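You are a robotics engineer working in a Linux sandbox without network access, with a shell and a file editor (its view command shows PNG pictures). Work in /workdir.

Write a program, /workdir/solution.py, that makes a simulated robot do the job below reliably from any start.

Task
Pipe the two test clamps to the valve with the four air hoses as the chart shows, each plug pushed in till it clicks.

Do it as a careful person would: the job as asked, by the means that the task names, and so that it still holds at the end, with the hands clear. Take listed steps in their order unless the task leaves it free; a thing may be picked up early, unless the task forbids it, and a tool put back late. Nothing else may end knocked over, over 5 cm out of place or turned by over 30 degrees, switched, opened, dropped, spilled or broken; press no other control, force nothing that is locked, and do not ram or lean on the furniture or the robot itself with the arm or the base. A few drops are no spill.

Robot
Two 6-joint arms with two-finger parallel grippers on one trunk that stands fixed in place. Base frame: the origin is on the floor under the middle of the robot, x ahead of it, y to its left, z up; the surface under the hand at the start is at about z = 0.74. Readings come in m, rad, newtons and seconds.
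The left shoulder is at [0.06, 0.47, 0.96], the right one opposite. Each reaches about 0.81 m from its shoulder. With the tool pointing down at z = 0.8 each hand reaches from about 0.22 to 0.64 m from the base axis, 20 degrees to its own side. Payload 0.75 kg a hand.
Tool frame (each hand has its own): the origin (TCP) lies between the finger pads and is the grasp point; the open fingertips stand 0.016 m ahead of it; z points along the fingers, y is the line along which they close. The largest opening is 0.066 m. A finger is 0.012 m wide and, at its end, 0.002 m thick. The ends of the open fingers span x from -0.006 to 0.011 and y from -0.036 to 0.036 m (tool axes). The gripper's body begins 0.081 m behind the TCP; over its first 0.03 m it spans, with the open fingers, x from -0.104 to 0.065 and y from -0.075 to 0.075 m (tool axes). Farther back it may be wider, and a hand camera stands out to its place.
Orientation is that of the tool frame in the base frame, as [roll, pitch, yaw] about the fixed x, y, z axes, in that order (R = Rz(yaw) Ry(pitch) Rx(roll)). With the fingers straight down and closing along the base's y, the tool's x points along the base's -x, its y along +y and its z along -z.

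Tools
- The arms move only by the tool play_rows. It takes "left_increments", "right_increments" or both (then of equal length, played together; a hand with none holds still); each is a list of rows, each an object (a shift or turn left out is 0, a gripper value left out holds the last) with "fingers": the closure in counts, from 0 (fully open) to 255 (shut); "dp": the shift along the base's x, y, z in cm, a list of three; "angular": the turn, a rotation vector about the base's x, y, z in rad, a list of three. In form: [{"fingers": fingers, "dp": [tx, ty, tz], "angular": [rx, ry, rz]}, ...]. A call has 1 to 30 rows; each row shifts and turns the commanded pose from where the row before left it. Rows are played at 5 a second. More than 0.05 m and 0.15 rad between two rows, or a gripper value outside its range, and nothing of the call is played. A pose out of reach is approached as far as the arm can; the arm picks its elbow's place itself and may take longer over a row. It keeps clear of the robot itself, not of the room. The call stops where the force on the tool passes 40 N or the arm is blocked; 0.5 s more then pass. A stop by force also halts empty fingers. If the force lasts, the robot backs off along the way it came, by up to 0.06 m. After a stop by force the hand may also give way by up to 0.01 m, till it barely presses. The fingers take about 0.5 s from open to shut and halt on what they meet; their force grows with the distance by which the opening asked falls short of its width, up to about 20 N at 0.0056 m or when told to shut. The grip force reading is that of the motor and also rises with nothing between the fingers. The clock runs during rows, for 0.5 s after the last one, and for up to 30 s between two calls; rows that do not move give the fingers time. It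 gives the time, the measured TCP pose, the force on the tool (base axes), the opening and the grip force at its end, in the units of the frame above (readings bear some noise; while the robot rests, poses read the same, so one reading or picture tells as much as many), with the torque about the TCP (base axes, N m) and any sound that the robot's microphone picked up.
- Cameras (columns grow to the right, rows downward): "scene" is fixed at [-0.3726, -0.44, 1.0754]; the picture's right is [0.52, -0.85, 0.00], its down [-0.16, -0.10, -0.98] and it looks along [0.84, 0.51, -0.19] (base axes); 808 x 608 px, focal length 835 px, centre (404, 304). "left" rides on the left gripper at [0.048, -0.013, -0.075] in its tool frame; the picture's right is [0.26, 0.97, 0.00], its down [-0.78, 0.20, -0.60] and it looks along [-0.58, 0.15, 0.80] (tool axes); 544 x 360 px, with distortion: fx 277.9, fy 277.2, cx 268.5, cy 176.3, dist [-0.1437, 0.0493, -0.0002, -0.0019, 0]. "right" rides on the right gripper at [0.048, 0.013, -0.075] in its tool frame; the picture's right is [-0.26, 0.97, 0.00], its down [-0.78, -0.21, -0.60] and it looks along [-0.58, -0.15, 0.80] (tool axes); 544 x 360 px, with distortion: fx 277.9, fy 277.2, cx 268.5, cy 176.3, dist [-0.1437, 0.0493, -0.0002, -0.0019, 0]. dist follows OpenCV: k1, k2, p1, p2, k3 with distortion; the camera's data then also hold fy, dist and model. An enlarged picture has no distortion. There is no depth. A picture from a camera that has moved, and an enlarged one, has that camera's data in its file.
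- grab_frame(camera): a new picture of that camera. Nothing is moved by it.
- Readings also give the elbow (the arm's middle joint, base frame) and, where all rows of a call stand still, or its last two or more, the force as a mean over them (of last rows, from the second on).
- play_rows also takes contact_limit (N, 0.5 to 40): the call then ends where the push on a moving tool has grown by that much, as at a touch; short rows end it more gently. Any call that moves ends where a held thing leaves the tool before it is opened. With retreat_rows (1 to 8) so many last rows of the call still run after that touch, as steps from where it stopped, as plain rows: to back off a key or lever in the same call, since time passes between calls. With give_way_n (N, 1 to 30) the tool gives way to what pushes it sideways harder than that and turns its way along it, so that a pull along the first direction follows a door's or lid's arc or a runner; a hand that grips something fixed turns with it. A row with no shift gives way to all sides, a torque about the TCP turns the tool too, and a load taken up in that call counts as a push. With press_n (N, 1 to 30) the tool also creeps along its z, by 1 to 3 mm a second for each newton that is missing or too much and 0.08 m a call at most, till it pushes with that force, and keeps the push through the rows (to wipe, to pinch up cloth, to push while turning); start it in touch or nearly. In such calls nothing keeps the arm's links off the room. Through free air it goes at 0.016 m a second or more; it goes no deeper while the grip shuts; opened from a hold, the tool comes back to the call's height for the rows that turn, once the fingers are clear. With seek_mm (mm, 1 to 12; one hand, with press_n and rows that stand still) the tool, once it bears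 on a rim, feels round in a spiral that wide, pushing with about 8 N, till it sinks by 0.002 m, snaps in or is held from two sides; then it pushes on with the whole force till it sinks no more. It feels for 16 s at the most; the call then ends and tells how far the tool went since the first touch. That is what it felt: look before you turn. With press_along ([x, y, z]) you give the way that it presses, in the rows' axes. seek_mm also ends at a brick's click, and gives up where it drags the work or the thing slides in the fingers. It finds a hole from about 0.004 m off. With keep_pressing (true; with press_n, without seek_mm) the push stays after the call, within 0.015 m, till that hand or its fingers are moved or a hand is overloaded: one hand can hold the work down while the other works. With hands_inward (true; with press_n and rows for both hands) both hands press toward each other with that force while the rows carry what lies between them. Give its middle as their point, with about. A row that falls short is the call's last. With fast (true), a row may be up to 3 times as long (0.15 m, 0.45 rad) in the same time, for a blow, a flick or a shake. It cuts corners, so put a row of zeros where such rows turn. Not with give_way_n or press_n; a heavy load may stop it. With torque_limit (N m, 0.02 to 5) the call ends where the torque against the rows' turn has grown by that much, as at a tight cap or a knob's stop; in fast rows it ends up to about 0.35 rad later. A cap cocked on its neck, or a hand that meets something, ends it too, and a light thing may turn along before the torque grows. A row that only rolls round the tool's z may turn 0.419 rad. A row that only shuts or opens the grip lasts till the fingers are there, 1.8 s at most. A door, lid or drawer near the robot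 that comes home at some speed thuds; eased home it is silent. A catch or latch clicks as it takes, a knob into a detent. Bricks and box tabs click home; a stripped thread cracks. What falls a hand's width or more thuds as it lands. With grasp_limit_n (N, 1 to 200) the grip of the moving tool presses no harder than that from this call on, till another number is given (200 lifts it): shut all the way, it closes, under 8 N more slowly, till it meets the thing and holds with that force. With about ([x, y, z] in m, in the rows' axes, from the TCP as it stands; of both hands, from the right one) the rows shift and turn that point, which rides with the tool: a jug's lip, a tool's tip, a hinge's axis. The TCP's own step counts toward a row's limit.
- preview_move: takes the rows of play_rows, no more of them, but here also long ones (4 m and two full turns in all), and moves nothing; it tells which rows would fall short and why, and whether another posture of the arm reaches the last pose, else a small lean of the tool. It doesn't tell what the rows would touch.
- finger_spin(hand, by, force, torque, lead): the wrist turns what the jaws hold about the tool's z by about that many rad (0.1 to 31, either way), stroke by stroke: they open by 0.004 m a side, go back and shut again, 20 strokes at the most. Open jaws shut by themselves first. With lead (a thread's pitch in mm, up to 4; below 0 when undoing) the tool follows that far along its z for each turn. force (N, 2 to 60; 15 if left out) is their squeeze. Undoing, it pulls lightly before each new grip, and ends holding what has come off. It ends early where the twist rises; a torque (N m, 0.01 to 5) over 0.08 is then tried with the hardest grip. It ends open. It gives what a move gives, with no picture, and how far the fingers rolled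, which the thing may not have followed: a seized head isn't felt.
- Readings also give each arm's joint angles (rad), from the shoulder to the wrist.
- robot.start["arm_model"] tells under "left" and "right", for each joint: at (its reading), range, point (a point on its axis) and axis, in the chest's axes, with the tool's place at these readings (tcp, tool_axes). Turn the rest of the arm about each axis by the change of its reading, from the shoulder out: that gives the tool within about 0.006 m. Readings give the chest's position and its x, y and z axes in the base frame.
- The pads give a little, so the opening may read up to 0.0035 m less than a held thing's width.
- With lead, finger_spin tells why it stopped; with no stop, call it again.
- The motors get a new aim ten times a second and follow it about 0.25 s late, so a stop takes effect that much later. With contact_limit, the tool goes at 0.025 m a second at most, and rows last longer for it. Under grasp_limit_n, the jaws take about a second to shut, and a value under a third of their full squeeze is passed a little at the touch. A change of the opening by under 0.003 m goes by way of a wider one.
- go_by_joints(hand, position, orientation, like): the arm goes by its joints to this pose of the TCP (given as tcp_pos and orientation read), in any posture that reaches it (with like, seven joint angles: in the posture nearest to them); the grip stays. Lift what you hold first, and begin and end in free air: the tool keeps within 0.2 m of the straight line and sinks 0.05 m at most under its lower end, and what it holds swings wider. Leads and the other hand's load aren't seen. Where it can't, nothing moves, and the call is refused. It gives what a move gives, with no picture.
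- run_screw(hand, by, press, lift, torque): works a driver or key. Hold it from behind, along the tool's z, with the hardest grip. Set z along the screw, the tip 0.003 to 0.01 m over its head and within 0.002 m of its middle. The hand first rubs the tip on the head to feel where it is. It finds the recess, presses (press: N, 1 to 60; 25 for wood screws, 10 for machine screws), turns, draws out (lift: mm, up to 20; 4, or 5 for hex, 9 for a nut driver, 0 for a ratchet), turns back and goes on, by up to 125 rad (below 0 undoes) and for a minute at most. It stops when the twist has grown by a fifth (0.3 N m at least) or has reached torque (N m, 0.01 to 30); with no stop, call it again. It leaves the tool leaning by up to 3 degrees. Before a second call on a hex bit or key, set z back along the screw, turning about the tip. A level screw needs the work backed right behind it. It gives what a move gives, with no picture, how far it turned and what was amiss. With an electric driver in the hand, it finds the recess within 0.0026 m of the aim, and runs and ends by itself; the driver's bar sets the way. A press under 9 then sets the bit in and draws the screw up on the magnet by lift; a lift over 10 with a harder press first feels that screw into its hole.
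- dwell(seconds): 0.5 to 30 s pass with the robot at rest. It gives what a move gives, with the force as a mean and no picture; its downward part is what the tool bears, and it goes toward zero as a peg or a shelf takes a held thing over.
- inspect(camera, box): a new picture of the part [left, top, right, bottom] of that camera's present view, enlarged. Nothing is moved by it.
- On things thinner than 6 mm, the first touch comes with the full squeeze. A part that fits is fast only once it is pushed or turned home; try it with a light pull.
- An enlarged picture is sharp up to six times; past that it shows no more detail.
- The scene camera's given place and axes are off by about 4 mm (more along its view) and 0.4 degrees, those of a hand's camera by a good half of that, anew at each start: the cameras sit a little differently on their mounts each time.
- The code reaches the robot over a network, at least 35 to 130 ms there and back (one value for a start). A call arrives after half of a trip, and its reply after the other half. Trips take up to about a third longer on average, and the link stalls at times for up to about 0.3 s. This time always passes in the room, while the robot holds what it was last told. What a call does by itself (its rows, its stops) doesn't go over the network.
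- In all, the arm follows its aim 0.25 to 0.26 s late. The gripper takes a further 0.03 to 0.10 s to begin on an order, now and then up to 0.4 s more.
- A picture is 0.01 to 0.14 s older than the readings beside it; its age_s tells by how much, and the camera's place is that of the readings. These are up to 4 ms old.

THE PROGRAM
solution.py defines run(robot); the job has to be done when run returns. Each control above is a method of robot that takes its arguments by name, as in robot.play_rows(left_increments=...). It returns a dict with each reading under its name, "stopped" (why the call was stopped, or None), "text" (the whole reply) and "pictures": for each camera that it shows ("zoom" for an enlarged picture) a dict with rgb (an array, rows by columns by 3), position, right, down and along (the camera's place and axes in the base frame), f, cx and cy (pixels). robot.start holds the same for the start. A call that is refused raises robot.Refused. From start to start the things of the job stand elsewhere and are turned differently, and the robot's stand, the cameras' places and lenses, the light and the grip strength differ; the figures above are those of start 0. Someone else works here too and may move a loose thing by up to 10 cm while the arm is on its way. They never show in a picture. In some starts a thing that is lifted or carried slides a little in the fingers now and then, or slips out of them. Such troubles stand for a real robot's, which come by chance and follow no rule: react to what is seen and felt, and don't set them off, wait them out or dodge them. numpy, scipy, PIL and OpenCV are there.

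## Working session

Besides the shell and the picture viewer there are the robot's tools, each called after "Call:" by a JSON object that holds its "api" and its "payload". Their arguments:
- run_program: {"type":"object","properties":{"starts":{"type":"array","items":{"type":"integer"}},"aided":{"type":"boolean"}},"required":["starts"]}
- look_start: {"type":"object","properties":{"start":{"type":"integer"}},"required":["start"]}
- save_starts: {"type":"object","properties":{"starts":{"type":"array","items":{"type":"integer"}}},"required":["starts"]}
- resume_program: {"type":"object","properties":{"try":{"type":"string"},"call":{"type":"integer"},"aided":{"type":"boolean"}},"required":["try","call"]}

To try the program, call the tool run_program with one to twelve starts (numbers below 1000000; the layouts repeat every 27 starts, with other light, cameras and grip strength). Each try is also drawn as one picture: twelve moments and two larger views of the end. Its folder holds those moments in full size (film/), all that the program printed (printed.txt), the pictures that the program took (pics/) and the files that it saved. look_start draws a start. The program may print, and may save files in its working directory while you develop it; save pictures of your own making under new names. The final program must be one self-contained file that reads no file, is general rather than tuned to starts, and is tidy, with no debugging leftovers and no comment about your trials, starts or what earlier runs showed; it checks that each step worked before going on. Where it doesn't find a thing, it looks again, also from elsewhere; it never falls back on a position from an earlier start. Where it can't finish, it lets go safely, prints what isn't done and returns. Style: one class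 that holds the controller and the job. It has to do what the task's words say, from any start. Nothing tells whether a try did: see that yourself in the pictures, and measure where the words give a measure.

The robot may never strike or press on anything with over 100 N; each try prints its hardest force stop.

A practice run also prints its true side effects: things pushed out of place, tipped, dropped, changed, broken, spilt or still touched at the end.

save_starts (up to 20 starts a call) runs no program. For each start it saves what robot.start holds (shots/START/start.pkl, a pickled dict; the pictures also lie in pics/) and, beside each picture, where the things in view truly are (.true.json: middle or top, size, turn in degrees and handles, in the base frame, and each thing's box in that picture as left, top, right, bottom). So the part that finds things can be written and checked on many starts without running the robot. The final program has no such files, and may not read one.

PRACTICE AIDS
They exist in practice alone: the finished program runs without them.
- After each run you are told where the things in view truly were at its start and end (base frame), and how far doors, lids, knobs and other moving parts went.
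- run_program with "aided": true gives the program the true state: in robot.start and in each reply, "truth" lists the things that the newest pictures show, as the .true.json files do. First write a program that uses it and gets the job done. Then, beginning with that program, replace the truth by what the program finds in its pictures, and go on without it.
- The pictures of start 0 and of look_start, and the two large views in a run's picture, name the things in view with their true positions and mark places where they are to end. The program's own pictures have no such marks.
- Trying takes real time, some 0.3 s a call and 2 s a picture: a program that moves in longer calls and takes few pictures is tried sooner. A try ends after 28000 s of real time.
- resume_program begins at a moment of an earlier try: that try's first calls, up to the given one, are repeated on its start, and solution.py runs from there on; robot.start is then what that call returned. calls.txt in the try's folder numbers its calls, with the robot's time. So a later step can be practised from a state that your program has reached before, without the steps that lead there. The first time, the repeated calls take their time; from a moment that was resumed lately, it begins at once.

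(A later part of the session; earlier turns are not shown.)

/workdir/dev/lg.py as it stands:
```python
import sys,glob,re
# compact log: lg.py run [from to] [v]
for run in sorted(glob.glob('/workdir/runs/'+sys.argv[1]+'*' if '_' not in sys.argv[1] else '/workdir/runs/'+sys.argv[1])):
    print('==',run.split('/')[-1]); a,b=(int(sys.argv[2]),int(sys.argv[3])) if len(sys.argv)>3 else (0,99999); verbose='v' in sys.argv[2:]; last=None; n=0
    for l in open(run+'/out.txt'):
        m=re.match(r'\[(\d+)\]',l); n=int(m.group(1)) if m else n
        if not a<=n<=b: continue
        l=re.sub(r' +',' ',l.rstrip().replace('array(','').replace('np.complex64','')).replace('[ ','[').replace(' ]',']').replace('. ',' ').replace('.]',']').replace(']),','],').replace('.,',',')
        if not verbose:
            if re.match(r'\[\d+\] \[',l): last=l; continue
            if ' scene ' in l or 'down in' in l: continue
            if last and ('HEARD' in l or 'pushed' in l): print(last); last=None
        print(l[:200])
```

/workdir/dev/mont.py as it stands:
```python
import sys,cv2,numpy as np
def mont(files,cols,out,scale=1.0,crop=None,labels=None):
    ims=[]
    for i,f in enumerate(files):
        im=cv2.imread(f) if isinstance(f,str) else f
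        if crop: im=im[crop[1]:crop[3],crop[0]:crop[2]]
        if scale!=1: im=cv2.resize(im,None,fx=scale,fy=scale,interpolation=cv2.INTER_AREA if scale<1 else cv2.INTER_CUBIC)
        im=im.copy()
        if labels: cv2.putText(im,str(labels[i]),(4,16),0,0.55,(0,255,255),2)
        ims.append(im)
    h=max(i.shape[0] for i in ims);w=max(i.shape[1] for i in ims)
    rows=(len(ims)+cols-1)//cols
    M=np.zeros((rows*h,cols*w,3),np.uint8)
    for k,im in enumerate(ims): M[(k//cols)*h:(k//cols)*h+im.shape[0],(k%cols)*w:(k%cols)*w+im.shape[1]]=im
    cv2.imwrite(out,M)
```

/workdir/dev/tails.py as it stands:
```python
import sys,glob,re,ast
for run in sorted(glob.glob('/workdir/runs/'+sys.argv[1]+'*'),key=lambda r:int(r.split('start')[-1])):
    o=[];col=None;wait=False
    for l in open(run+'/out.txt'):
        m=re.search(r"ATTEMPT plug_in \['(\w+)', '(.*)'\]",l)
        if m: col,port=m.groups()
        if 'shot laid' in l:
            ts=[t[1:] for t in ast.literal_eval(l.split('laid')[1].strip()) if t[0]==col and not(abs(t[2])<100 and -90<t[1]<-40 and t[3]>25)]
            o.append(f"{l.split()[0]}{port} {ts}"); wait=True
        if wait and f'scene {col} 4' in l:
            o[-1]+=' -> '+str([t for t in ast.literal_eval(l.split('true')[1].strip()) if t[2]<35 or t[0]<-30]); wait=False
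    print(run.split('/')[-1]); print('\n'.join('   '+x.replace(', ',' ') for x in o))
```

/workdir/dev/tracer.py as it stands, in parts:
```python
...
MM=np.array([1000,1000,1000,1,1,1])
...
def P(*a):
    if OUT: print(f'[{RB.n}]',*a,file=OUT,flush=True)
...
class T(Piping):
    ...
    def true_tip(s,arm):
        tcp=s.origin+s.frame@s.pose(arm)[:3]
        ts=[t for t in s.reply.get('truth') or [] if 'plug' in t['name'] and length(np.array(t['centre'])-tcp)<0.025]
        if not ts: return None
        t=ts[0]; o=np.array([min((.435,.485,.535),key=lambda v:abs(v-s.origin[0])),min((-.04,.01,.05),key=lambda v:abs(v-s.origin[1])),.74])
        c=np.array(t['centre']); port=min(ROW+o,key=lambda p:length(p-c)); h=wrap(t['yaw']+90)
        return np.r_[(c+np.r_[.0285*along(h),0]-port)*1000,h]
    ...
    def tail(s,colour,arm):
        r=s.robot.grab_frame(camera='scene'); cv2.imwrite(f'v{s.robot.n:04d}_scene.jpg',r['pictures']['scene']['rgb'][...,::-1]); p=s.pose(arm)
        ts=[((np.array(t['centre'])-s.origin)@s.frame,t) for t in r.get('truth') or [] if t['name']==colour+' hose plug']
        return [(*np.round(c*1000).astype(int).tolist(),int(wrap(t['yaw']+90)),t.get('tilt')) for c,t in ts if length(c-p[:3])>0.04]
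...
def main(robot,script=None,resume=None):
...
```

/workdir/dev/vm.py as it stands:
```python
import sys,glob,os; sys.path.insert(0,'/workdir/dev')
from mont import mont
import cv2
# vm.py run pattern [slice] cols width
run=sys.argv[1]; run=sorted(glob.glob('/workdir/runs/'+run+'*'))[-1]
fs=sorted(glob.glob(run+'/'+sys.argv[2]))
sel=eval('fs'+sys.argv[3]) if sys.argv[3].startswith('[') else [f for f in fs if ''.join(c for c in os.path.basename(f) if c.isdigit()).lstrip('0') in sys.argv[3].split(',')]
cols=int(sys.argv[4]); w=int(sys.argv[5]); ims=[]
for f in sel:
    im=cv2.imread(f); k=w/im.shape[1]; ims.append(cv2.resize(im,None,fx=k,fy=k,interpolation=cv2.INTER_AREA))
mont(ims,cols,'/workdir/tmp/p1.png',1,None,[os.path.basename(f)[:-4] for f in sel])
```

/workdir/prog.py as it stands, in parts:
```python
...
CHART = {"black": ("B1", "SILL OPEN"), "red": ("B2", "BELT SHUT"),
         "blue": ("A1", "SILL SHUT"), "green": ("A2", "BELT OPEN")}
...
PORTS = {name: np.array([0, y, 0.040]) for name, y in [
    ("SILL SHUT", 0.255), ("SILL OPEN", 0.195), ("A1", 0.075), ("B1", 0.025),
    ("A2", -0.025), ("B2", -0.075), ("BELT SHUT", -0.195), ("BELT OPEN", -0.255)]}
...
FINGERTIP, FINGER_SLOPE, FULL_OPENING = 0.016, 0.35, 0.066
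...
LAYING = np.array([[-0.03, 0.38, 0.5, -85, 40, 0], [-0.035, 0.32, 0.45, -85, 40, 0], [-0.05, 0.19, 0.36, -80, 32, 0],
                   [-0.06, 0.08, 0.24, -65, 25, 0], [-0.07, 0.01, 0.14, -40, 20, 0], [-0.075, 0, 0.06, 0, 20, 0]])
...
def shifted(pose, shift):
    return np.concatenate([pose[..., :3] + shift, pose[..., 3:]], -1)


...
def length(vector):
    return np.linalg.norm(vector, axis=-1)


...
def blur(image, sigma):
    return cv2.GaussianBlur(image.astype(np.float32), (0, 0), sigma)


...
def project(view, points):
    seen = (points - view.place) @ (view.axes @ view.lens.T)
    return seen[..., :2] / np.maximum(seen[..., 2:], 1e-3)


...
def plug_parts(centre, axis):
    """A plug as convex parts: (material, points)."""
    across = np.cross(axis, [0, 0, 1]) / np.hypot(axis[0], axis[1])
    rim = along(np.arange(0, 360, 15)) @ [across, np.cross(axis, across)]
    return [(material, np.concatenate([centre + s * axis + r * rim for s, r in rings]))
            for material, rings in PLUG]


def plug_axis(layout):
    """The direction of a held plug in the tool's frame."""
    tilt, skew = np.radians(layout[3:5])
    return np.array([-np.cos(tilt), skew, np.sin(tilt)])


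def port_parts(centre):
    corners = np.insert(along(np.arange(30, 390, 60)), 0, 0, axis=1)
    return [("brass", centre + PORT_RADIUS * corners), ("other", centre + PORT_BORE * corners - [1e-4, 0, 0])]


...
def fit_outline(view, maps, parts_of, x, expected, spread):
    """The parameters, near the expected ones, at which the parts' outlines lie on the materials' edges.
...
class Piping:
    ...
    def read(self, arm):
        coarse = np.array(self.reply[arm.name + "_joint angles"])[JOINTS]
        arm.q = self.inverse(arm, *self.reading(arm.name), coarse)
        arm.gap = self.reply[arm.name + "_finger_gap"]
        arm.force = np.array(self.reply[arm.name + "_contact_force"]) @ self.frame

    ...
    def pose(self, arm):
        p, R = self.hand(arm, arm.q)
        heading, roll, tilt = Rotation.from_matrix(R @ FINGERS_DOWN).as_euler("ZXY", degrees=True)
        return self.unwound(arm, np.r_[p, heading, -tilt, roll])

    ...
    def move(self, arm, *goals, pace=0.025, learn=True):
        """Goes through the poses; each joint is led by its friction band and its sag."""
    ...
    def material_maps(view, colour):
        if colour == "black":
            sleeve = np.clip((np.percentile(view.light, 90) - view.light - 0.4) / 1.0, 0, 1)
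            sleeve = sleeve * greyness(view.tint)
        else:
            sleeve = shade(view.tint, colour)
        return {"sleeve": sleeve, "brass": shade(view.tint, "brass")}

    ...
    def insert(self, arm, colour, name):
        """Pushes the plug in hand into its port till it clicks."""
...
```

View /workdir/tmp/p1.png

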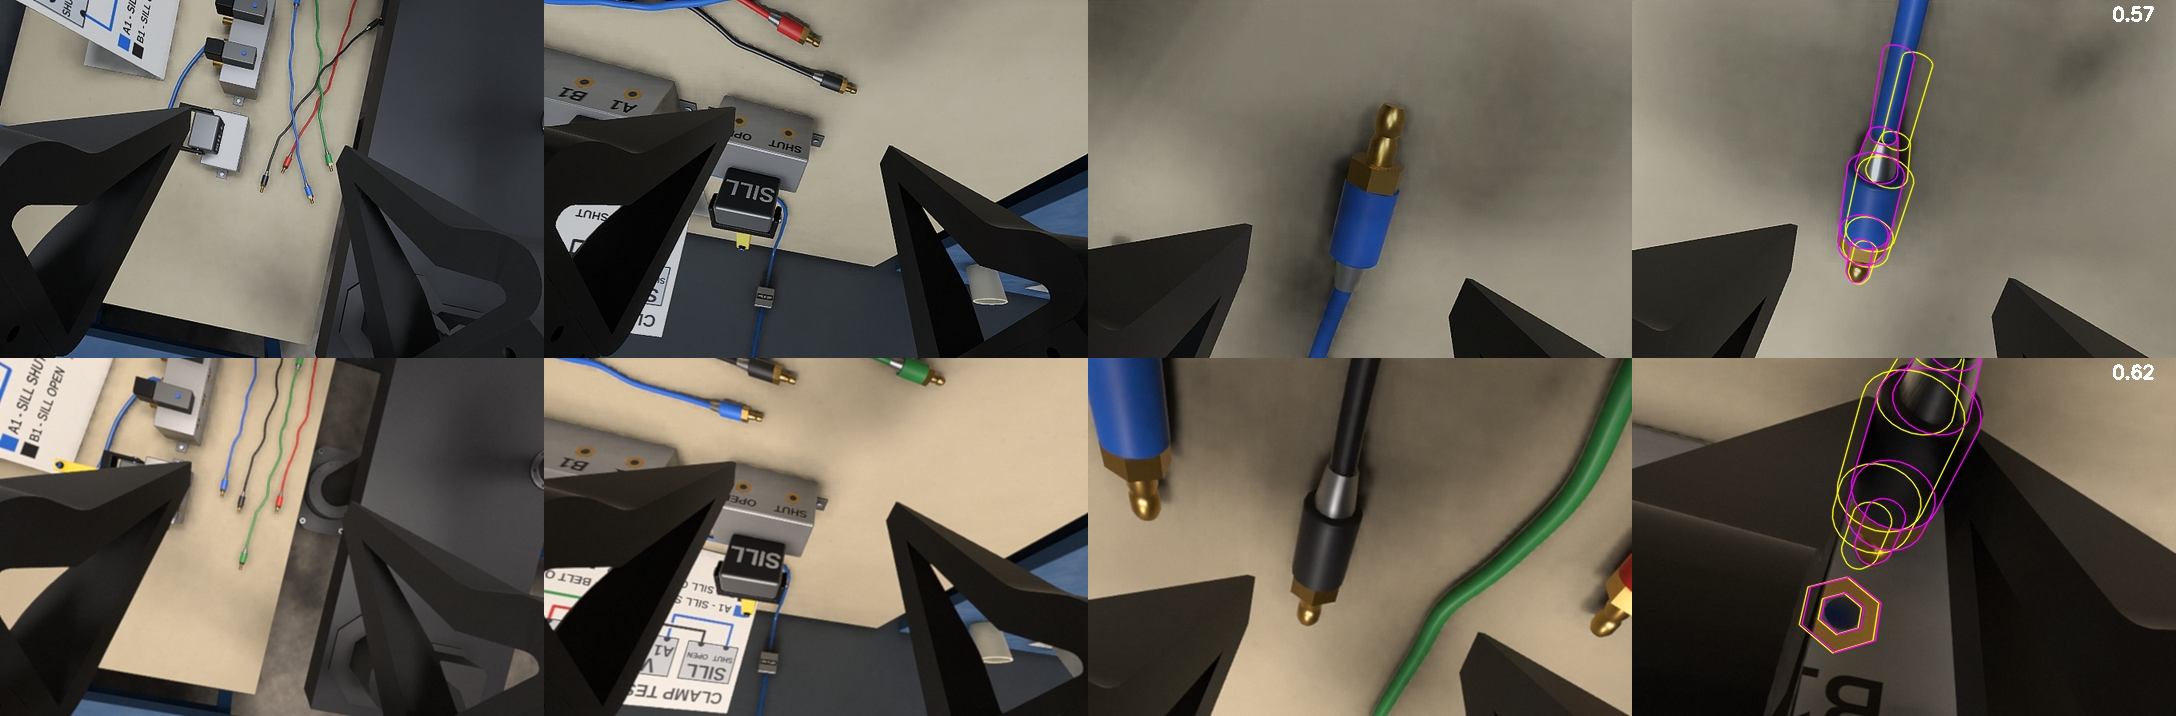

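```bash
cd /workdir && cat > dev/t10.py <<'EOF'
import sys,glob,pickle; sys.path[:0]=['/workdir','/workdir/dev']
from prog import *
from mont import mont
np.set_printoptions(precision=1,suppress=True,linewidth=200)
def load(f):
    d=pickle.load(open(f,'rb')); r,g,b=np.moveaxis(np.log(blur(d['rgb'],.6)+10),-1,0)
    v=SimpleNamespace(**d); v.light=(r+g+b)/3; v.tint=r-g+1j*(b-g)-d['bench']; return v
def tips(v,x):
    k=x[3] if len(x)>3 else 0.6; s=x[4] if len(x)>4 else FINGER_SLOPE
    return [("sleeve",v.tcp+(x[:3]+np.array([(u*(0.006+s*d),side*(v.gap/2+o*(0.002+k*d)),FINGERTIP-d) for d in (0,0.012) for u in (-1,1) for o in (0,1)]))@v.tool.T) for side in (1,-1)]
if __name__=='__main__':
  ims=[]
  for run in sorted(glob.glob('runs/035*')+glob.glob('runs/025_start[034]'),key=lambda r:int(r.split('start')[-1])):
    R={'left':[],'right':[]}
    for f in sorted(glob.glob(run+'/v*near.jpg'))[:10]:
        v=load(run+'/view'+f.split('/v')[-1][:4]+'.pkl')
        if abs(v.gap-.045)>.002: continue
        dark=np.clip((np.percentile(v.light,80)-v.light-.3)/1.2,0,1)
        z=np.array([0,0,0,.6,.35])
        x,sh=fit_outline(v,{'sleeve':dark,'brass':dark*0},lambda x:tips(v,x),z,z,np.array([.004,.004,.004,.2,.05]))
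        R[v.arm].append(np.r_[x[:3]*1000,x[3:]*100,sh*100])
        if len(R[v.arm])==1:
            im=v.rgb[...,::-1].copy()
            for m,p in tips(v,x): cv2.polylines(im,[cv2.convexHull(np.rint(project(v,p)*16).astype(np.int32))],True,(255,0,255),1,cv2.LINE_AA,4)
            ims.append(im[170:])
    for a in R:
        if R[a]: print(run[5:],a,len(R[a]),np.median(R[a],0),np.std(R[a],0)[:3])
  mont(ims[:9],3,'tmp/p1.png',1)
EOF
python3 dev/t10.py
```

```text
025_start0 left 4 [ 0.9 -0.4  0.9 39.7 23.5 35.9] [0.  0.  0.1]
025_start0 right 6 [ 3.3 -1.9 -0.3 44.  23.2 34.8] [0.1 0.  0.2]
035_start1 left 4 [ 2.3  0.4  1.4 38.  23.1 38.3] [0. 0. 0.]
035_start1 right 5 [ 2.8  0.8 -2.6 32.7 25.4 39.1] [0.1 0.  0.1]
035_start2 left 4 [ 1.6  2.  -0.8 35.7 24.2 39.8] [0.1 0.  0.1]
035_start2 right 6 [ 5.1  1.8 -2.2 35.3 23.7 36.2] [1.9 0.6 4.2]
025_start3 left 8 [ 6.2  0.5 -1.3 45.2 22.2 35.5] [0.2 0.2 0.5]
025_start3 right 2 [ 1.  -1.3  0.3 45.9 24.7 28.8] [0.9 0.2 1.2]
025_start4 left 4 [ 2.  -0.7  1.1 34.4 24.5 37.5] [0. 0. 0.]
025_start4 right 5 [ 2.2  2.8  0.1 35.6 23.7 39.3] [0.  0.  0.1]
035_start5 left 7 [-1.4  0.7  2.3 36.9 24.6 39.8] [0. 0. 0.]
035_start5 right 3 [ 2.2 -2.5  3.5 40.2 21.9 37.5] [0.  0.  0.1]
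035_start6 left 4 [ 0.9  0.7  0.1 46.5 24.2 29.9] [0.1 0.  0.1]
035_start6 right 4 [ 3.3 -0.4 -0.3 48.3 24.3 25.2] [1.  0.3 1.4]
035_start7 left 5 [ 0.1 -2.1  1.5 34.9 24.5 36.9] [0.1 0.  0.2]
035_start7 right 5 [-1.8 -1.2  0.3 37.9 24.9 39.9] [0.2 0.  0.4]
035_start9 left 6 [ 2.1 -1.3 -2.9 39.6 25.  35. ] [0.5 0.4 1. ]
035_start9 right 3 [ 2.6 -0.9  1.1 40.7 22.  38.6] [0.  0.  0.1]
```

View /workdir/tmp/p1.png

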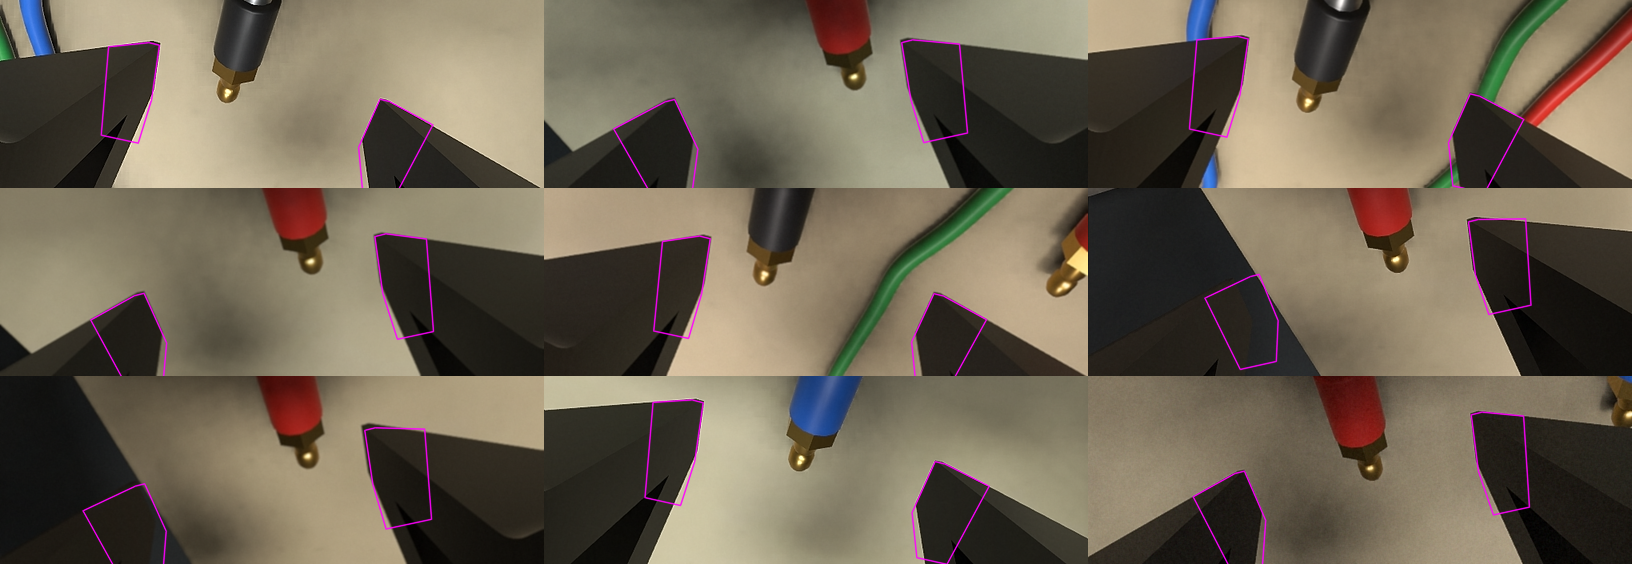

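```bash
cd /workdir && cat > dev/t11.py <<'EOF'
import sys,glob,pickle,re; sys.path[:0]=['/workdir','/workdir/dev']
from prog import *
from t10 import load
np.set_printoptions(precision=1,suppress=True,linewidth=200)
def tips(v,x):
    return [("sleeve",v.tcp+(x+np.array([(0.002+u*(0.006+.24*d),side*(v.gap/2+o*(0.002+.38*d)),FINGERTIP-d) for d in (0,0.012) for u in (-1,1) for o in (0,1)]))@v.tool.T) for side in (1,-1)]
D=[]
for run in sorted(glob.glob('runs/035*')+glob.glob('runs/025_start[034]'),key=lambda r:int(r.split('start')[-1])):
    R={'left':[],'right':[]}
    for f in sorted(glob.glob(run+'/v*near.jpg'))[:14]:
        v=load(run+'/view'+f.split('/v')[-1][:4]+'.pkl')
        if abs(v.gap-.045)>.002: continue
        dark=np.clip((np.percentile(v.light,80)-v.light-.3)/1.2,0,1); z=np.zeros(3)
        x,sh=fit_outline(v,{'sleeve':dark,'brass':dark*0},lambda x:tips(v,x),z,z,np.array([.004,.004,.004]))
        R[v.arm].append((sh,x))
    E={a:max(R[a],key=lambda t:t[0])[1] for a in R}; print(run,E['left']*1000,E['right']*1000)
    k=0
    for l in open(run+'/out.txt'):
        m=re.search(r"ATTEMPT plug_in \['(\w+)', '(.*)'\]",l)
        if m: col,port=m.groups(); k=0
        m=re.match(r'\[(\d+)\] +held \[(.*?)\] port \[(.*?)\]',l)
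        if m:
            k+=1
            if k==2:
                n=int(m.group(1)); f=f'{run}/view{n:04d}.pkl'; v=load(f)
                o=np.array([min((.435,.485,.535),key=lambda u:abs(u-v.origin[0])),min((-.04,.01,.05,.06),key=lambda u:abs(u-v.origin[1])),.74])
                ts=[t for t in v.truth if t['name']==col+' hose plug' and length((np.array(t['centre'])-v.origin)@v.frame-v.tcp)<.03]
                if ts: D.append(dict(f=f,col=col,port=port,eye=E[v.arm],last=np.r_[np.array(m.group(2).split(),float)/[1000,1000,1000,1,1],np.array(m.group(3).split(),float)/1000],true=PORTS[port]+o-np.array(ts[0]['centre']),side=1 if v.arm=='left' else -1,o=o,origin=v.origin))
pickle.dump(D,open('tmp/helds.pkl','wb')); print(len(D),{(d['f'][5:15],tuple(d['o']),tuple(d['origin'].round(4))) for d in D})
EOF
python3 dev/t11.py | cut -c1-1500
```

```text
runs/025_start0 [-1.1 -0.4  1. ] [ 1.3 -1.9 -0.2]
runs/035_start1 [0.3 0.4 1.3] [ 0.8  0.8 -2.6]
runs/035_start2 [-0.5  2.  -0.7] [ 3.   1.7 -2.1]
runs/025_start3 [ 4.1  0.6 -1.4] [-0.2 -1.5 -0.8]
runs/025_start4 [-0.  -0.7  1.1] [0.1 2.8 0.2]
runs/035_start5 [-3.4  0.7  2.3] [ 0.1 -2.5  3.6]
runs/035_start6 [-1.   0.6  0.2] [ 1.9 -0.6 -1.2]
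runs/035_start7 [-2.  -2.1  1.5] [-3.7 -1.2  0.3]
runs/035_start9 [ 0.2 -1.3 -3. ] [ 0.6 -0.9  1.2]
75 {('035_start9', (np.float64(0.535), np.float64(0.06), np.float64(0.74)), (np.float64(0.5296), np.float64(0.0681), np.float64(0.7398))), ('025_start3', (np.float64(0.535), np.float64(0.01), np.float64(0.74)), (np.float64(0.5313), np.float64(0.0047), np.float64(0.74))), ('035_start5', (np.float64(0.435), np.float64(-0.04), np.float64(0.74)), (np.float64(0.4412), np.float64(-0.0389), np.float64(0.7388))), ('035_start7', (np.float64(0.535), np.float64(0.05), np.float64(0.74)), (np.float64(0.5337), np.float64(0.0529), np.float64(0.7398))), ('035_start6', (np.float64(0.535), np.float64(0.05), np.float64(0.74)), (np.float64(0.5312), np.float64(0.0529), np.float64(0.7393))), ('025_start0', (np.float64(0.485), np.float64(0.01), np.float64(0.74)), (np.float64(0.482), np.float64(0.0069), np.float64(0.7399))), ('035_start1', (np.float64(0.535), np.float64(0.06), np.float64(0.74)), (np.float64(0.5357), np.float64(0.064), np.float64(0.7401))), ('025_start4', (np.float64(0.485), np.float64(0.01), np.float64(0.74)), (np.float64(0.4857), np.float64(0.0162), np.float64(0.7402))), ('035_start2', (np.float64(0.535), np.float64(0.01), np.float64(0.74)), (np.float64(0.5274), np.float64(0.0125), np.float64(0.7406)))}
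```

```bash
cd /workdir && sed -i 's/(-.04,.01,.05)/(-.04,.01,.06)/' dev/tracer.py && cat > dev/t12.py <<'EOF'
import sys,glob,pickle,re; sys.path[:0]=['/workdir','/workdir/dev']
from prog import *
from t10 import load
from multiprocessing import Pool
np.set_printoptions(precision=2,suppress=True,linewidth=200)
D=pickle.load(open('tmp/helds.pkl','rb'))
for d in D:
    if abs(d['o'][1]-.05)<1e-6: d['true'][1]+=.01
def one(a):
    d,fix,z0,spread=a; v=load(d['f']); last=d['last'].copy()
    if fix: v.tcp=v.tcp+v.tool@d['eye']; last[:3]-=d['eye']; last[:3]=last[:3]*[1,0,0]+[0,0,z0]
    ex=np.r_[.002,0,z0,20,0,PORTS[d['port']]]
    parts=lambda x: plug_parts(v.tcp+v.tool@x[:3],v.tool@plug_axis(x))+port_parts(x[5:])
    x,sh=fit_outline(v,Piping.material_maps(v,d['col']),parts,last,ex,np.array(spread))
    c=v.tcp+v.tool@(x[:3]+.0035*plug_axis(x))
    return np.r_[((x[5:]-c)-d['true'])*1000*[1,d['side'],1],x[:3]*1000,x[3:5]]
if __name__=='__main__':
  col=np.array([d['col'] for d in D])
  with Pool(2) as p:
    for fix,z0,sp in eval(sys.argv[1]):
        E=np.array(p.map(one,[(d,fix,z0,sp) for d in D])); print(fix,z0,sp); print('  mean',E.mean(0),'sd',E.std(0),'max',abs(E[:,:3]-E[:,:3].mean(0)).max(0))
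        for c in CHART: print('    ',c,E[col==c].mean(0)[:7],E[col==c].std(0)[:3])
EOF
time python3 dev/t12.py "[(0,.0103,[.004,.0015,.001,4,1,.003,.003,.003]),(1,.011,[.004,.0015,.001,4,1,.003,.003,.003]),(1,.011,[.004,.0005,.0006,4,1,.003,.003,.003]),(1,.011,[.004,.0005,.001,4,1,.001,.002,.001])]"
```

```text
0 0.0103 [0.004, 0.0015, 0.001, 4, 1, 0.003, 0.003, 0.003]
  mean [ 0.35  0.21 -1.4   2.89 -0.12 10.92 17.98  0.28] sd [1.86 0.44 1.16 1.57 1.47 1.1  4.28 0.75] max [6.51 1.1  3.55]
     black [ 0.68  0.38 -1.48  2.88 -0.2  10.93 21.77] [1.98 0.4  1.24]
     red [ 1.03  0.4  -1.89  3.03 -0.05 10.63 17.19] [1.19 0.3  0.94]
     blue [-1.17  0.04 -0.55  2.01  0.08 11.46 17.06] [1.45 0.35 0.88]
     green [ 0.82  0.05 -1.65  3.54 -0.27 10.69 15.97] [1.79 0.5  1.07]
1 0.011 [0.004, 0.0015, 0.001, 4, 1, 0.003, 0.003, 0.003]
  mean [-0.16  0.14 -1.    2.54  0.05 11.43 17.61  0.28] sd [1.57 0.44 0.92 1.7  0.21 0.92 4.34 0.71] max [4.41 1.19 2.11]
     black [-0.13  0.28 -0.92  2.9  -0.12 11.43 21.26] [1.56 0.44 0.86]
     red [ 0.79  0.35 -1.68  2.41  0.14 11.32 17.1 ] [0.83 0.27 0.51]
     blue [-1.57 -0.01 -0.19  2.08  0.15 11.67 16.62] [0.89 0.33 0.55]
     green [ 0.27 -0.04 -1.21  2.73  0.05 11.31 15.57] [1.64 0.53 0.96]
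1 0.011 [0.004, 0.0005, 0.0006, 4, 1, 0.003, 0.003, 0.003]
  mean [ 0.03  0.15 -1.14  2.67  0.05 11.22 17.82  0.28] sd [1.66 0.46 1.   1.75 0.22 0.48 4.37 0.72] max [5.04 1.4  2.56]
     black [ 0.08  0.29 -1.07  3.03 -0.12 11.19 21.47] [1.63 0.43 0.93]
     red [ 0.9   0.36 -1.77  2.49  0.15 11.19 17.22] [0.91 0.27 0.55]
     blue [-1.31  0.02 -0.42  2.26  0.12 11.36 16.88] [1.05 0.32 0.71]
     green [ 0.43 -0.02 -1.32  2.83  0.07 11.13 15.79] [1.88 0.57 1.13]
1 0.011 [0.004, 0.0005, 0.001, 4, 1, 0.001, 0.002, 0.001]
  mean [-0.28  0.12 -0.94  2.53  0.05 11.45 17.57  0.28] sd [1.91 0.43 1.07 1.7  0.19 0.95 4.37 0.72] max [5.67 1.16 2.64]
     black [-0.61  0.2  -0.68  2.86 -0.1  11.48 21.21] [1.91 0.43 0.98]
     red [ 0.73  0.36 -1.64  2.39  0.13 11.35 17.07] [1.2  0.28 0.56]
     blue [-1.6  -0.01 -0.16  2.08  0.15 11.66 16.58] [1.45 0.32 0.87]
     green [ 0.33 -0.02 -1.28  2.72  0.05 11.32 15.54] [1.99 0.52 1.11]
real	2m40.243s
user	5m16.848s
sys	0m0.280s
```

```bash
cd /workdir && python3 dev/lg.py 035_start9 250 690 | grep -vE "ROUND|down in|under|bias|held|push from|snap" | cut -c1-170 | sed 's/shot laid.*/shot/' | head -80;  python3 dev/vm.py 035_start9 'v*top.png' '[4:]' 2 700
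```

```text
== 035_start9
[254] ATTEMPT shift ['blue']
[254] end [-45.4 222.7 3.3]
[254] tow plan left r 0.0033 [-46.5 135.7 16 269.8 0 0] open 16 cost 1.0 -> [-140 210 20 270 0 0] 0.5
[254] take left 0.0033 [-46.5 135.7 16 269.8 0 0] cost 1.0
[258] close [-51 137.3 17.2 269.5 0 10] open 16 cost 1.44
[272] taken err [-0.2 0.6 -1.3 -359.8 -0.1 0.1] gap 4.7 grip 32.6
[273] let go left [-140.1 211.8 23 -90 -0.4 -0.2] gap 4.7
[282] ATTEMPT plug_in ['blue', 'A1']
[282] take left 0.0075 [-145 269.6 17.1 92 20 0] cost 0.0
[286] close [-144.7 267.4 17.1 88.3 20 0] open 25 cost 0.0
[300] taken err [3 0.3 0.1 -0.1 -0.3 -0.7] gap 13.6 grip 32.7
[307] shot
[309] tail fine
[335] [17.3 1.4 -1.8 0.6 -0.4 -0.2] F [-28 1.2 1.6] gap 13.6 tip [10.5 11 2 2]
[338] [20.6 0.1 -3.1 0.4 0 -0.6] F [1.2 -3.4 4.4] gap 13.6 tip [14.5 10.5 1 1]
[338] let go left [-16.8 75.8 46.1 0.4 26.7 -0.6] gap 13.6
[348] ATTEMPT shift ['blue']
[348] end [-256.3 451.5 3.3]
[348] tow plan left r 0.0033 [-249.8 386.4 16 95.6 0 0] open 16 cost 1.0 -> [-160 390 20 90 0 0] 1.8
[348] take left 0.0033 [-249.8 386.4 16 95.6 0 0] cost 1.0
[352] close [-249.6 391.7 16 94.1 0 0] open 16 cost 1.0
[365] taken err [5.5 0.3 3.3 -0.2 0.1 -1.1] gap 4.7 grip 33.2
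[366] let go left [-166.4 389.6 15 89.8 -0.6 1.1] gap 4.7
[375] ATTEMPT plug_in ['blue', 'SILL SHUT']
[375] take left 0.0075 [-162.4 422.7 17.1 72 20 0] cost 0.0
[379] close [-161.4 418.5 17.1 71.6 20 0] open 25 cost 0.0
[391] taken err [0.3 -1.1 2.8 0.2 -0.1 -0.3] gap 13.6 grip 32.4
[416] [12.9 0.1 0.7 0.1 -0.2 0.1] F [-16 2.4 2.4] gap 13.6 tip [11.5 9.5 1 -1]
[419] [15.8 -0.6 0.8 0.1 -0.1 0.1] F [-1.4 -0.3 4.2] gap 13.6 tip [14.5 9.5 1 -1]
[419] let go left [-18.9 255.4 51.6 0.1 17.7 0.1] gap 13.6
[428] ATTEMPT shift ['green']
[428] end [-13 -130 7.5]
[428] tow plan left r 0.0033 [-51.8 -47 17.1 293.6 20 0] open 16 cost 1.5 -> [-160 -150 21.1 295 20 0] 1.1
[428] take left 0.0033 [-51.8 -47 17.1 293.6 20 0] cost 1.5
[432] close [-53.4 -50.8 17.1 299.1 20 0] open 16 cost 1.5
[445] taken err [0.2 -4.1 -2.1 -360.5 0.2 -0.1] gap 4.9 grip 32.8
[446] let go left [-160.9 -148.5 22.4 -64.6 20 0.2] gap 4.8
[455] ATTEMPT plug_in ['green', 'A2']
[455] take right 0.0075 [-105.8 -210.7 17.1 -48 20 0] cost 3.0
[459] close NONE
[461] close NONE
[463] close NONE
[463] RECOVER RuntimeError('no hold on the green hose where it was seen')
[463] let go right [-107.9 -207.7 82.5 -47.8 20 0.2] gap 45.0
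[473] ATTEMPT plug_in ['green', 'A2']
[473] take right 0.0075 [-106 -213.3 17.1 -40 20 0] cost 1.0
[477] close NONE
[479] close NONE
[481] close NONE
[481] RECOVER RuntimeError('no hold on the green hose where it was seen')
[481] let go right [-107.5 -210.5 83.2 -39.7 20.2 0.5] gap 45.0
[491] ATTEMPT shift ['green']
[491] end [-102 -212 7.5]
[491] tow plan right r 0.0033 [-137.9 -181.8 16 140.7 0 0] open 16 cost 1.0 -> [-140 -230 20 115 0 0] 3.1
[491] take right 0.0033 [-137.9 -181.8 16 140.7 0 0] cost 1.0
[496] close [-134.1 -179 16 136.1 0 0] open 16 cost 1.0
[507] taken err [1.1 -0.9 3.4 -0.1 -0.1 -0.2] gap 3.7 grip 32.8
[508] let go right [-142.3 -231.6 23.7 115.2 0 0.2] gap 3.7
[517] ATTEMPT plug_in ['green', 'A2']
[517] take right 0.0075 [-127.8 -263.9 17.1 -56 20 0] cost 0.0
[521] close [-128.1 -267 17.1 -56.2 20 0] open 25 cost 0.0
[533] taken err [2.3 4.2 5.7 0 -0.2 0.5] gap 13.6 grip 33.0
[540] shot
[542] tail fine
[568] [10.8 -0.1 0.6 0.2 0.3 -0.3] F [-17.6 -0.7 -0.3] gap 13.6 tip [12.5 10.5 0 1]
[571] [12.9 -0.3 0.2 -0.2 0.1 -0.1] F [3.6 4.5 4.2] gap 13.6 tip [14.5 10 0 0]
[571] let go right [-19.8 -28.9 54.1 -0.2 20 27.9] gap 13.6
[581] ATTEMPT shift ['green']
[581] end [-459.9 -43.3 3.3]
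[581] tow plan right r 0.0033 [-224.4 -1.5 17.2 -164.8 0 -10] open 16 cost 1.44 -> [-200 -30 21.2 -65 0 0] 0.8
[581] take right 0.0033 [-224.4 -1.5 17.2 -164.8 0 -10] cost 1.44
[586] close [-223.7 -2.9 17.2 -173.4 0 -10] open 16 cost 1.44
[598] taken err [0.4 1.2 4 359.8 -0.2 -0.3] gap 3.4 grip 33.1
[600] let go right [-180 -35.1 32.1 -65.9 0.1 4.3] gap 2.8
[601] HEARD heard: pop
[609] ATTEMPT shift ['green']
[609] end [-395.3 136.2 3.3]
[609] tow plan right r 0.0033 [-208.7 -49.5 16 163.7 0 0] open 16 cost 1.0 -> [-160 -150 20 270 0 0] 1.3
[609] take right 0.0033 [-208.7 -49.5 16 163.7 0 0] cost 1.0
```

View /workdir/tmp/p1.png

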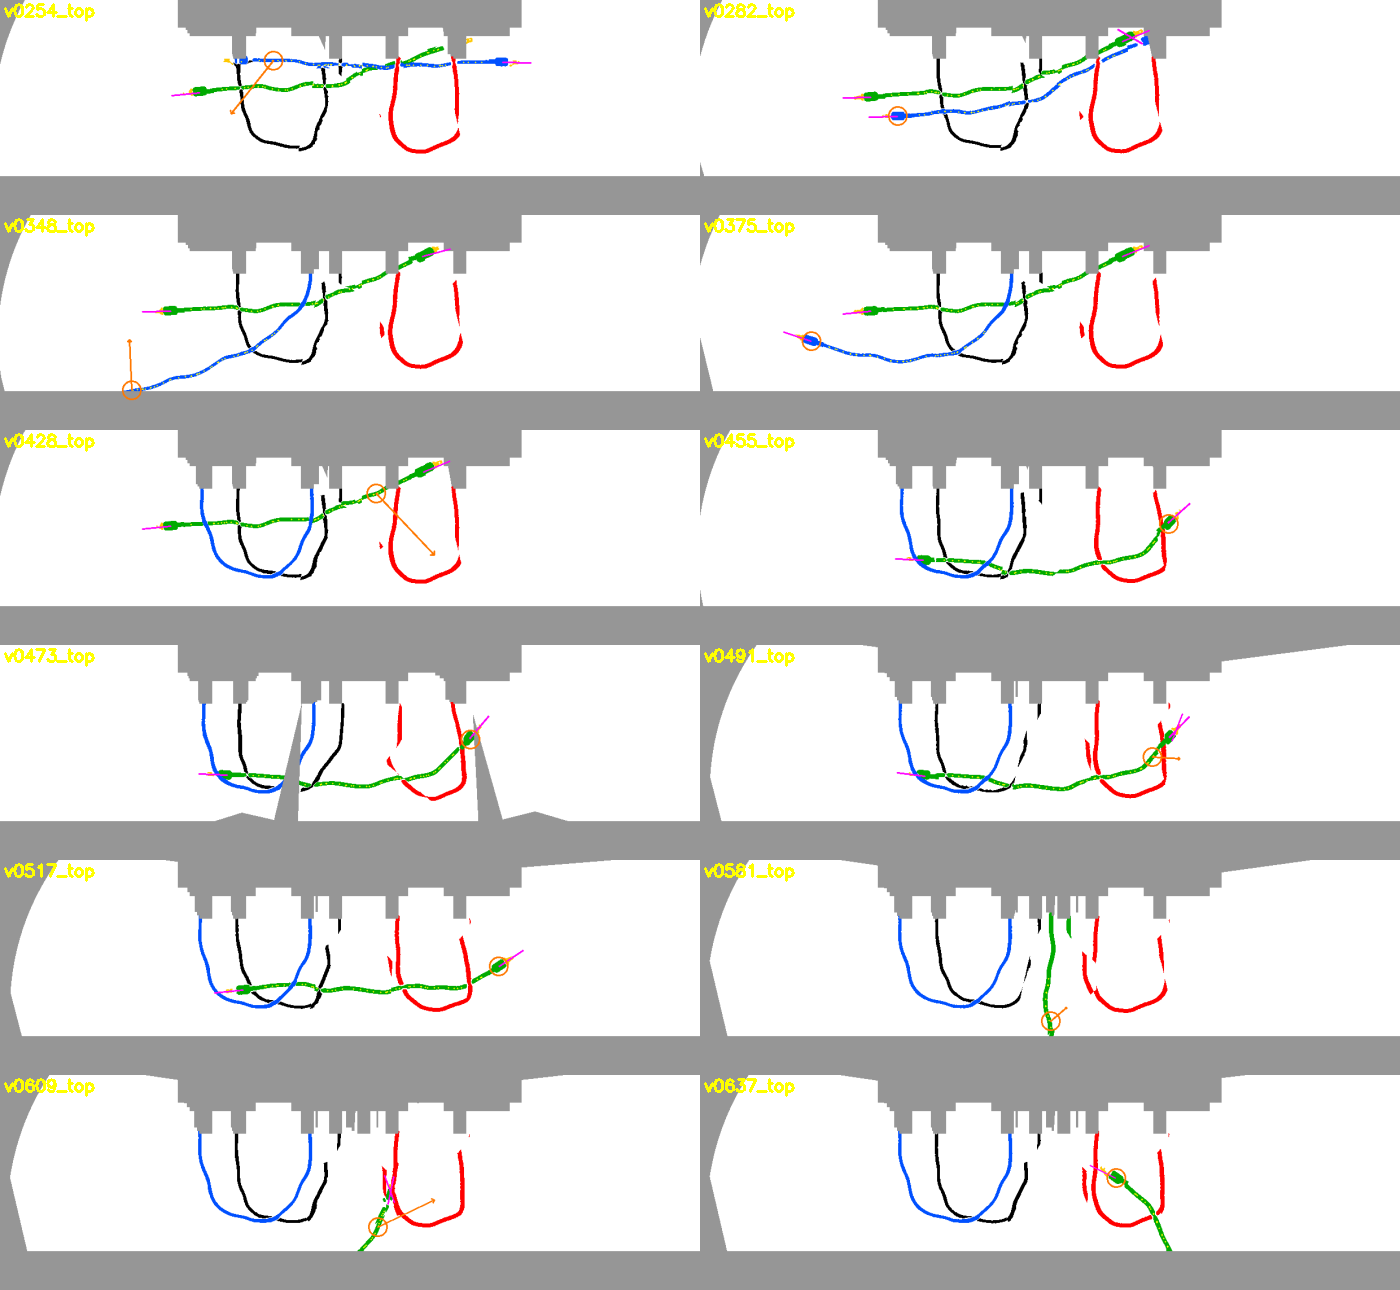

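```bash
cd /workdir && python3 dev/tails.py 035 | cut -c1-170; ls runs/035*/v*look.jpg | wc -l; python3 - <<'EOF'
import cv2,sys,glob,re
sys.path.insert(0,'/workdir/dev')
from mont import mont
fs=[]
for run in sorted(glob.glob('/workdir/runs/035*')):
    for l in open(run+'/out.txt'):
        if 'HANGS' in l: fs.append(f"{run}/v{int(l[1:l.index(']')]):04d}_look.jpg")
fs+=['/workdir/runs/035_start9/v0309_look.jpg','/workdir/runs/035_start9/v0542_look.jpg','/workdir/runs/035_start9/v0540_scene.jpg']
mont([cv2.resize(cv2.imread(f),(480,318)) for f in fs],4,'/workdir/tmp/p1.png',1,None,[f[18:] for f in fs])
EOF
```

```text
035_start1
   [55]B1 [(-134 445 8 81)] -> [(-136 416 8 81)]
   [170]B2 [(-95 -477 8 -64)] -> [(-91 -447 8 -63)]
   [285]A1 [(-124 496 8 80)] -> [(-127 461 8 79)]
   [427]A2 [(-96 -442 8 -68)] -> [(-114 -522 8 -85) (-104 -49 18 60)]
   [474]A2 [(-89 -433 8 -62)] -> [(-202 -129 -732 73) (-424 -135 -584 100)]
035_start2
   [56]B1 [(-279 4 -266 175)]
   [64]B1 [(-136 431 7 73)] -> [(-147 404 7 76)]
   [178]B2 [(-128 -484 7 -69)] -> [(-118 -456 7 -66)]
   [312]A1 [(-183 495 7 99)] -> [(-119 452 7 68)]
   [486]A2 [(-97 -412 8 115)] -> [(-113 -388 7 113)]
035_start5
   [80]A1 [(-281 127 -263 -173)]
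   [88]A1 [(-107 480 9 68)] -> [(-118 463 9 69)]
   [204]B1 [(-105 417 9 61)] -> [(-108 46 18 -40) (-177 513 9 91)]
   [271]B1 [(-104 422 9 64)] -> [(-224 398 9 94)]
   [473]A2 [(-93 -427 9 -63)] -> [(-110 -50 9 87) (-119 -527 9 -86)]
   [520]A2 [(-172 -431 9 -83)] -> [(-181 -406 9 -87)]
   [649]B2 [(-319 -41 -262 -146)]
   [657]B2 [(-229 -467 9 -88)]
   [665]B2 [(-220 -472 9 -89)] -> [(-363 -94 -685 23) (-308 -278 -731 -132)]
035_start6
   [54]B2 [(-97 -467 9 -62)] -> [(-105 -447 9 -65)]
   [189]B1 [(-90 433 9 -112)] -> [(-107 404 9 -107)]
   [307]A2 [(-61 -412 9 -58)] -> [(-246 -382 9 -100)]
   [446]A1 [(-112 493 9 67)] -> [(-113 459 9 65)]
035_start7
   [57]B2 [(-286 -55 -257 -180)]
   [65]B2 [(-104 -476 8 -68)] -> [(-96 -447 8 -64)]
   [211]A1 [(-96 477 8 62)] -> [(-110 460 8 65)]
   [327]B1 [(-106 430 8 59)] -> [(-136 404 8 65)]
   [469]A2 [(-105 -398 8 -65)] -> [(-112 -387 8 -67)]
035_start9
   [54]B2 [(-104 -484 8 -69)] -> [(-115 -463 8 -68)]
   [168]B1 [(-108 421 8 69)] -> [(-114 403 8 69)]
   [307]A1 [(-93 453 8 61)] -> [(-246 423 7 100)]
   [540]A2 [(-74 -410 8 -56)] -> [(-321 2 -207 -113)]
32
```

View /workdir/tmp/p1.png

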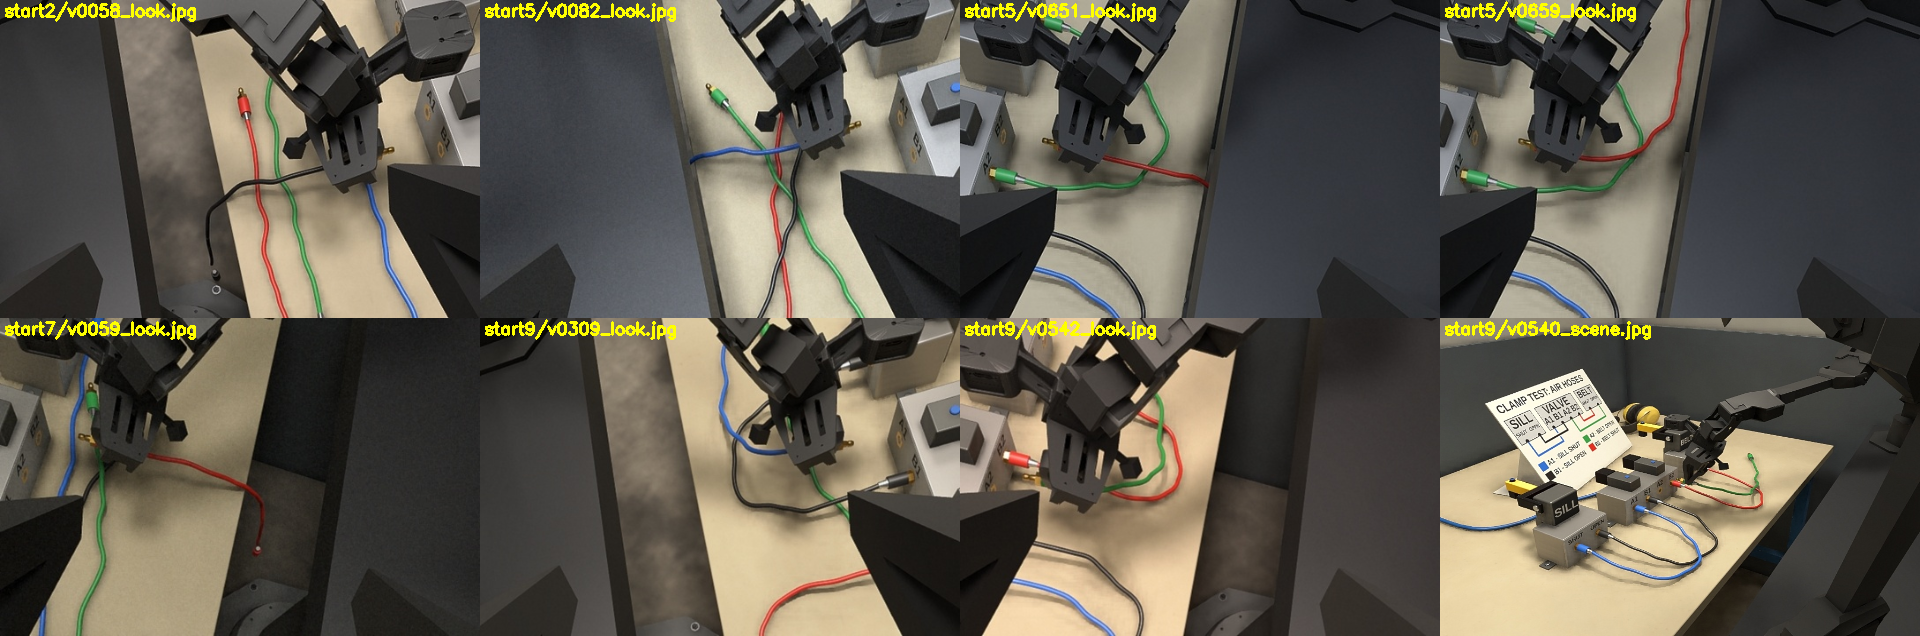

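```bash
cd /workdir && sed -n 48,60p runs/035_start2/calls.txt | cut -c1-100; sed -n 52,60p runs/035_start7/calls.txt | cut -c1-100
cat > solution.py <<'EOF'
import sys; sys.path[:0]=['/workdir','/workdir/dev']
import tracer, pickle
from tracer import *
def script(C):
    C.reply=C.robot.start
    for a in C.arms: C.read(a); a.aim=a.q+a.sag
    arm=C.arms[0]; L=shifted(LAYING*arm.mirror,[0,.025,0]); tracer.P(C.pose(arm)*MM,C.tail('black',arm))
    for a,b in zip(L,L[1:]):
        for p in np.linspace(a,b,4)[1:]:
            C.move(arm,p,pace=.02); tracer.P(C.pose(arm)*MM,C.tail('black',arm))
def run(robot): tracer.main(robot,script,resume=('035_start2',28))
EOF
```

```text
48 69.8 s play_rows
49 70.9 s play_rows
50 77.6 s play_rows
51 84.4 s play_rows
52 87.1 s play_rows
53 90.7 s dwell
54 97.4 s play_rows
55 98.8 s play_rows
56 98.9 s grab_frame
57 100.2 s play_rows
58 100.3 s inspect
59 107.3 s play_rows
60 109.2 s play_rows
52 85.4 s play_rows
53 86.6 s play_rows
54 90.2 s dwell
55 96.9 s play_rows
56 98.3 s play_rows
57 98.4 s grab_frame
58 99.8 s play_rows
59 99.9 s inspect
60 106.9 s play_rows
```

Call:
{"api": "resume_program", "payload": {"try": "035_start2", "call": 53, "aided": true}}

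```text
start 2: the program ran to its end; ended at 111 s after 31 calls; force stops 0; side effects: rig black a is still touched; picture: runs/036_start2/film.png
truly, at the start (base frame, m): blue air hose middle [0.46, -0.048, 0.743]; blue hose plug middle [0.462, 0.19, 0.747], turned 1.0 degrees; blue hose plug middle [0.468, -0.286, 0.747], turned -179.0 degrees; black air hose middle [0.403, -0.021, 0.743]; black hose plug middle [0.416, 0.217, 0.747], turned -2.0 degrees; black hose plug middle [0.403, -0.259, 0.747], turned 178.0 degrees; green air hose middle [0.365, 0.105, 0.743]; green hose plug middle [0.382, 0.342, 0.747], turned -3.0 degrees; green hose plug middle [0.359, -0.133, 0.747], turned 177.0 degrees; red air hose middle [0.322, -0.042, 0.743]; red hose plug middle [0.331, 0.196, 0.747], turned -1.0 degrees; red hose plug middle [0.324, -0.28, 0.747], turned 179.0 degrees
truly, at the end (base frame, m): blue air hose middle [0.46, -0.048, 0.743]; blue hose plug middle [0.462, 0.19, 0.747], turned 1.0 degrees; blue hose plug middle [0.468, -0.286, 0.747], turned -179.0 degrees; black air hose middle [0.396, 0.198, 0.756]; black hose plug middle [0.461, 0.036, 0.789], turned -90.0 degrees; black hose plug middle [0.481, 0.407, 0.748], turned -36.0 degrees; green air hose middle [0.365, 0.105, 0.743]; green hose plug middle [0.382, 0.342, 0.747], turned -3.0 degrees; green hose plug middle [0.359, -0.133, 0.747], turned 177.0 degrees; red air hose middle [0.322, -0.042, 0.743]; red hose plug middle [0.331, 0.196, 0.747], turned -1.0 degrees; red hose plug middle [0.324, -0.28, 0.747], turned 179.0 degrees; hose chart middle [0.858, 0.031, 0.873], turned -98.0 degrees
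fitted 0
```

```bash
cd /workdir && cut -c1-150 runs/036_start2/out.txt; python3 dev/vm.py 036_start2 'v*scene.jpg' '[0:16]' 4 480
```

```text
[29] [-31.4 405.4 492.2 -85.7  41.3  -0.6] [(-9, 492, 40, 92, 6)]
[31] [-30.7 384.9 477.7 -85.6  40.1  -0.7] [(-8, 470, 25, 92, 6)]
[33] [-33.6 364.1 463.4 -85.4  39.8  -0.6] [(-13, 492, 25, 91, 1)]
[35] [-35.  345.4 447.6 -84.9  39.9  -0.2] [(-21, 493, 23, 91, 22)]
[37] [-40.4 302.9 419.5 -83.6  37.1   0.2] [(-25, 492, 22, 89, 32)]
[39] [-47.5 257.9 389.6 -81.7  34.5  -0.2] [(-28, 477, 12, 73, 64)]
[41] [-51.4 214.  357.1 -80.1  31.8  -0.4] [(-26, 474, 9, 67, 73)]
[43] [-51.9 181.2 317.3 -75.2  29.3  -0.1] [(-13, 506, 8, 74, 75)]
[45] [-58.  141.  277.3 -70.   27.   -0.4] [(-13, 507, 8, 74, 75)]
[47] [-61.5 103.5 239.4 -64.8  24.9   0.2] [(-16, 498, 8, 77, 75)]
[49] [-64.   81.  208.  -57.   23.1  -0.4] [(-20, 490, 8, 77, 77)]
[51] [-68.4  58.1 174.  -48.5  21.7  -0.2] [(-47, 467, 7, 71, 85)]
[53] [-70.2  34.1 140.7 -40.2  20.2  -0.2] [(-15, 436, 7, 59, 90)]
[55] [-72.7  30.9 110.1 -26.8  19.5  -0.3] [(-23, 425, 7, 55, 90)]
[57] [-73.7  27.5  85.  -13.8  19.7  -0.6] [(-33, 412, 7, 56, 90)]
[59] [-77.3  24.7  59.   -0.2  19.8  -0.5] [(-42, 396, 7, 55, 90)]
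[59] END fitted 0 t 110.5 real 57
```

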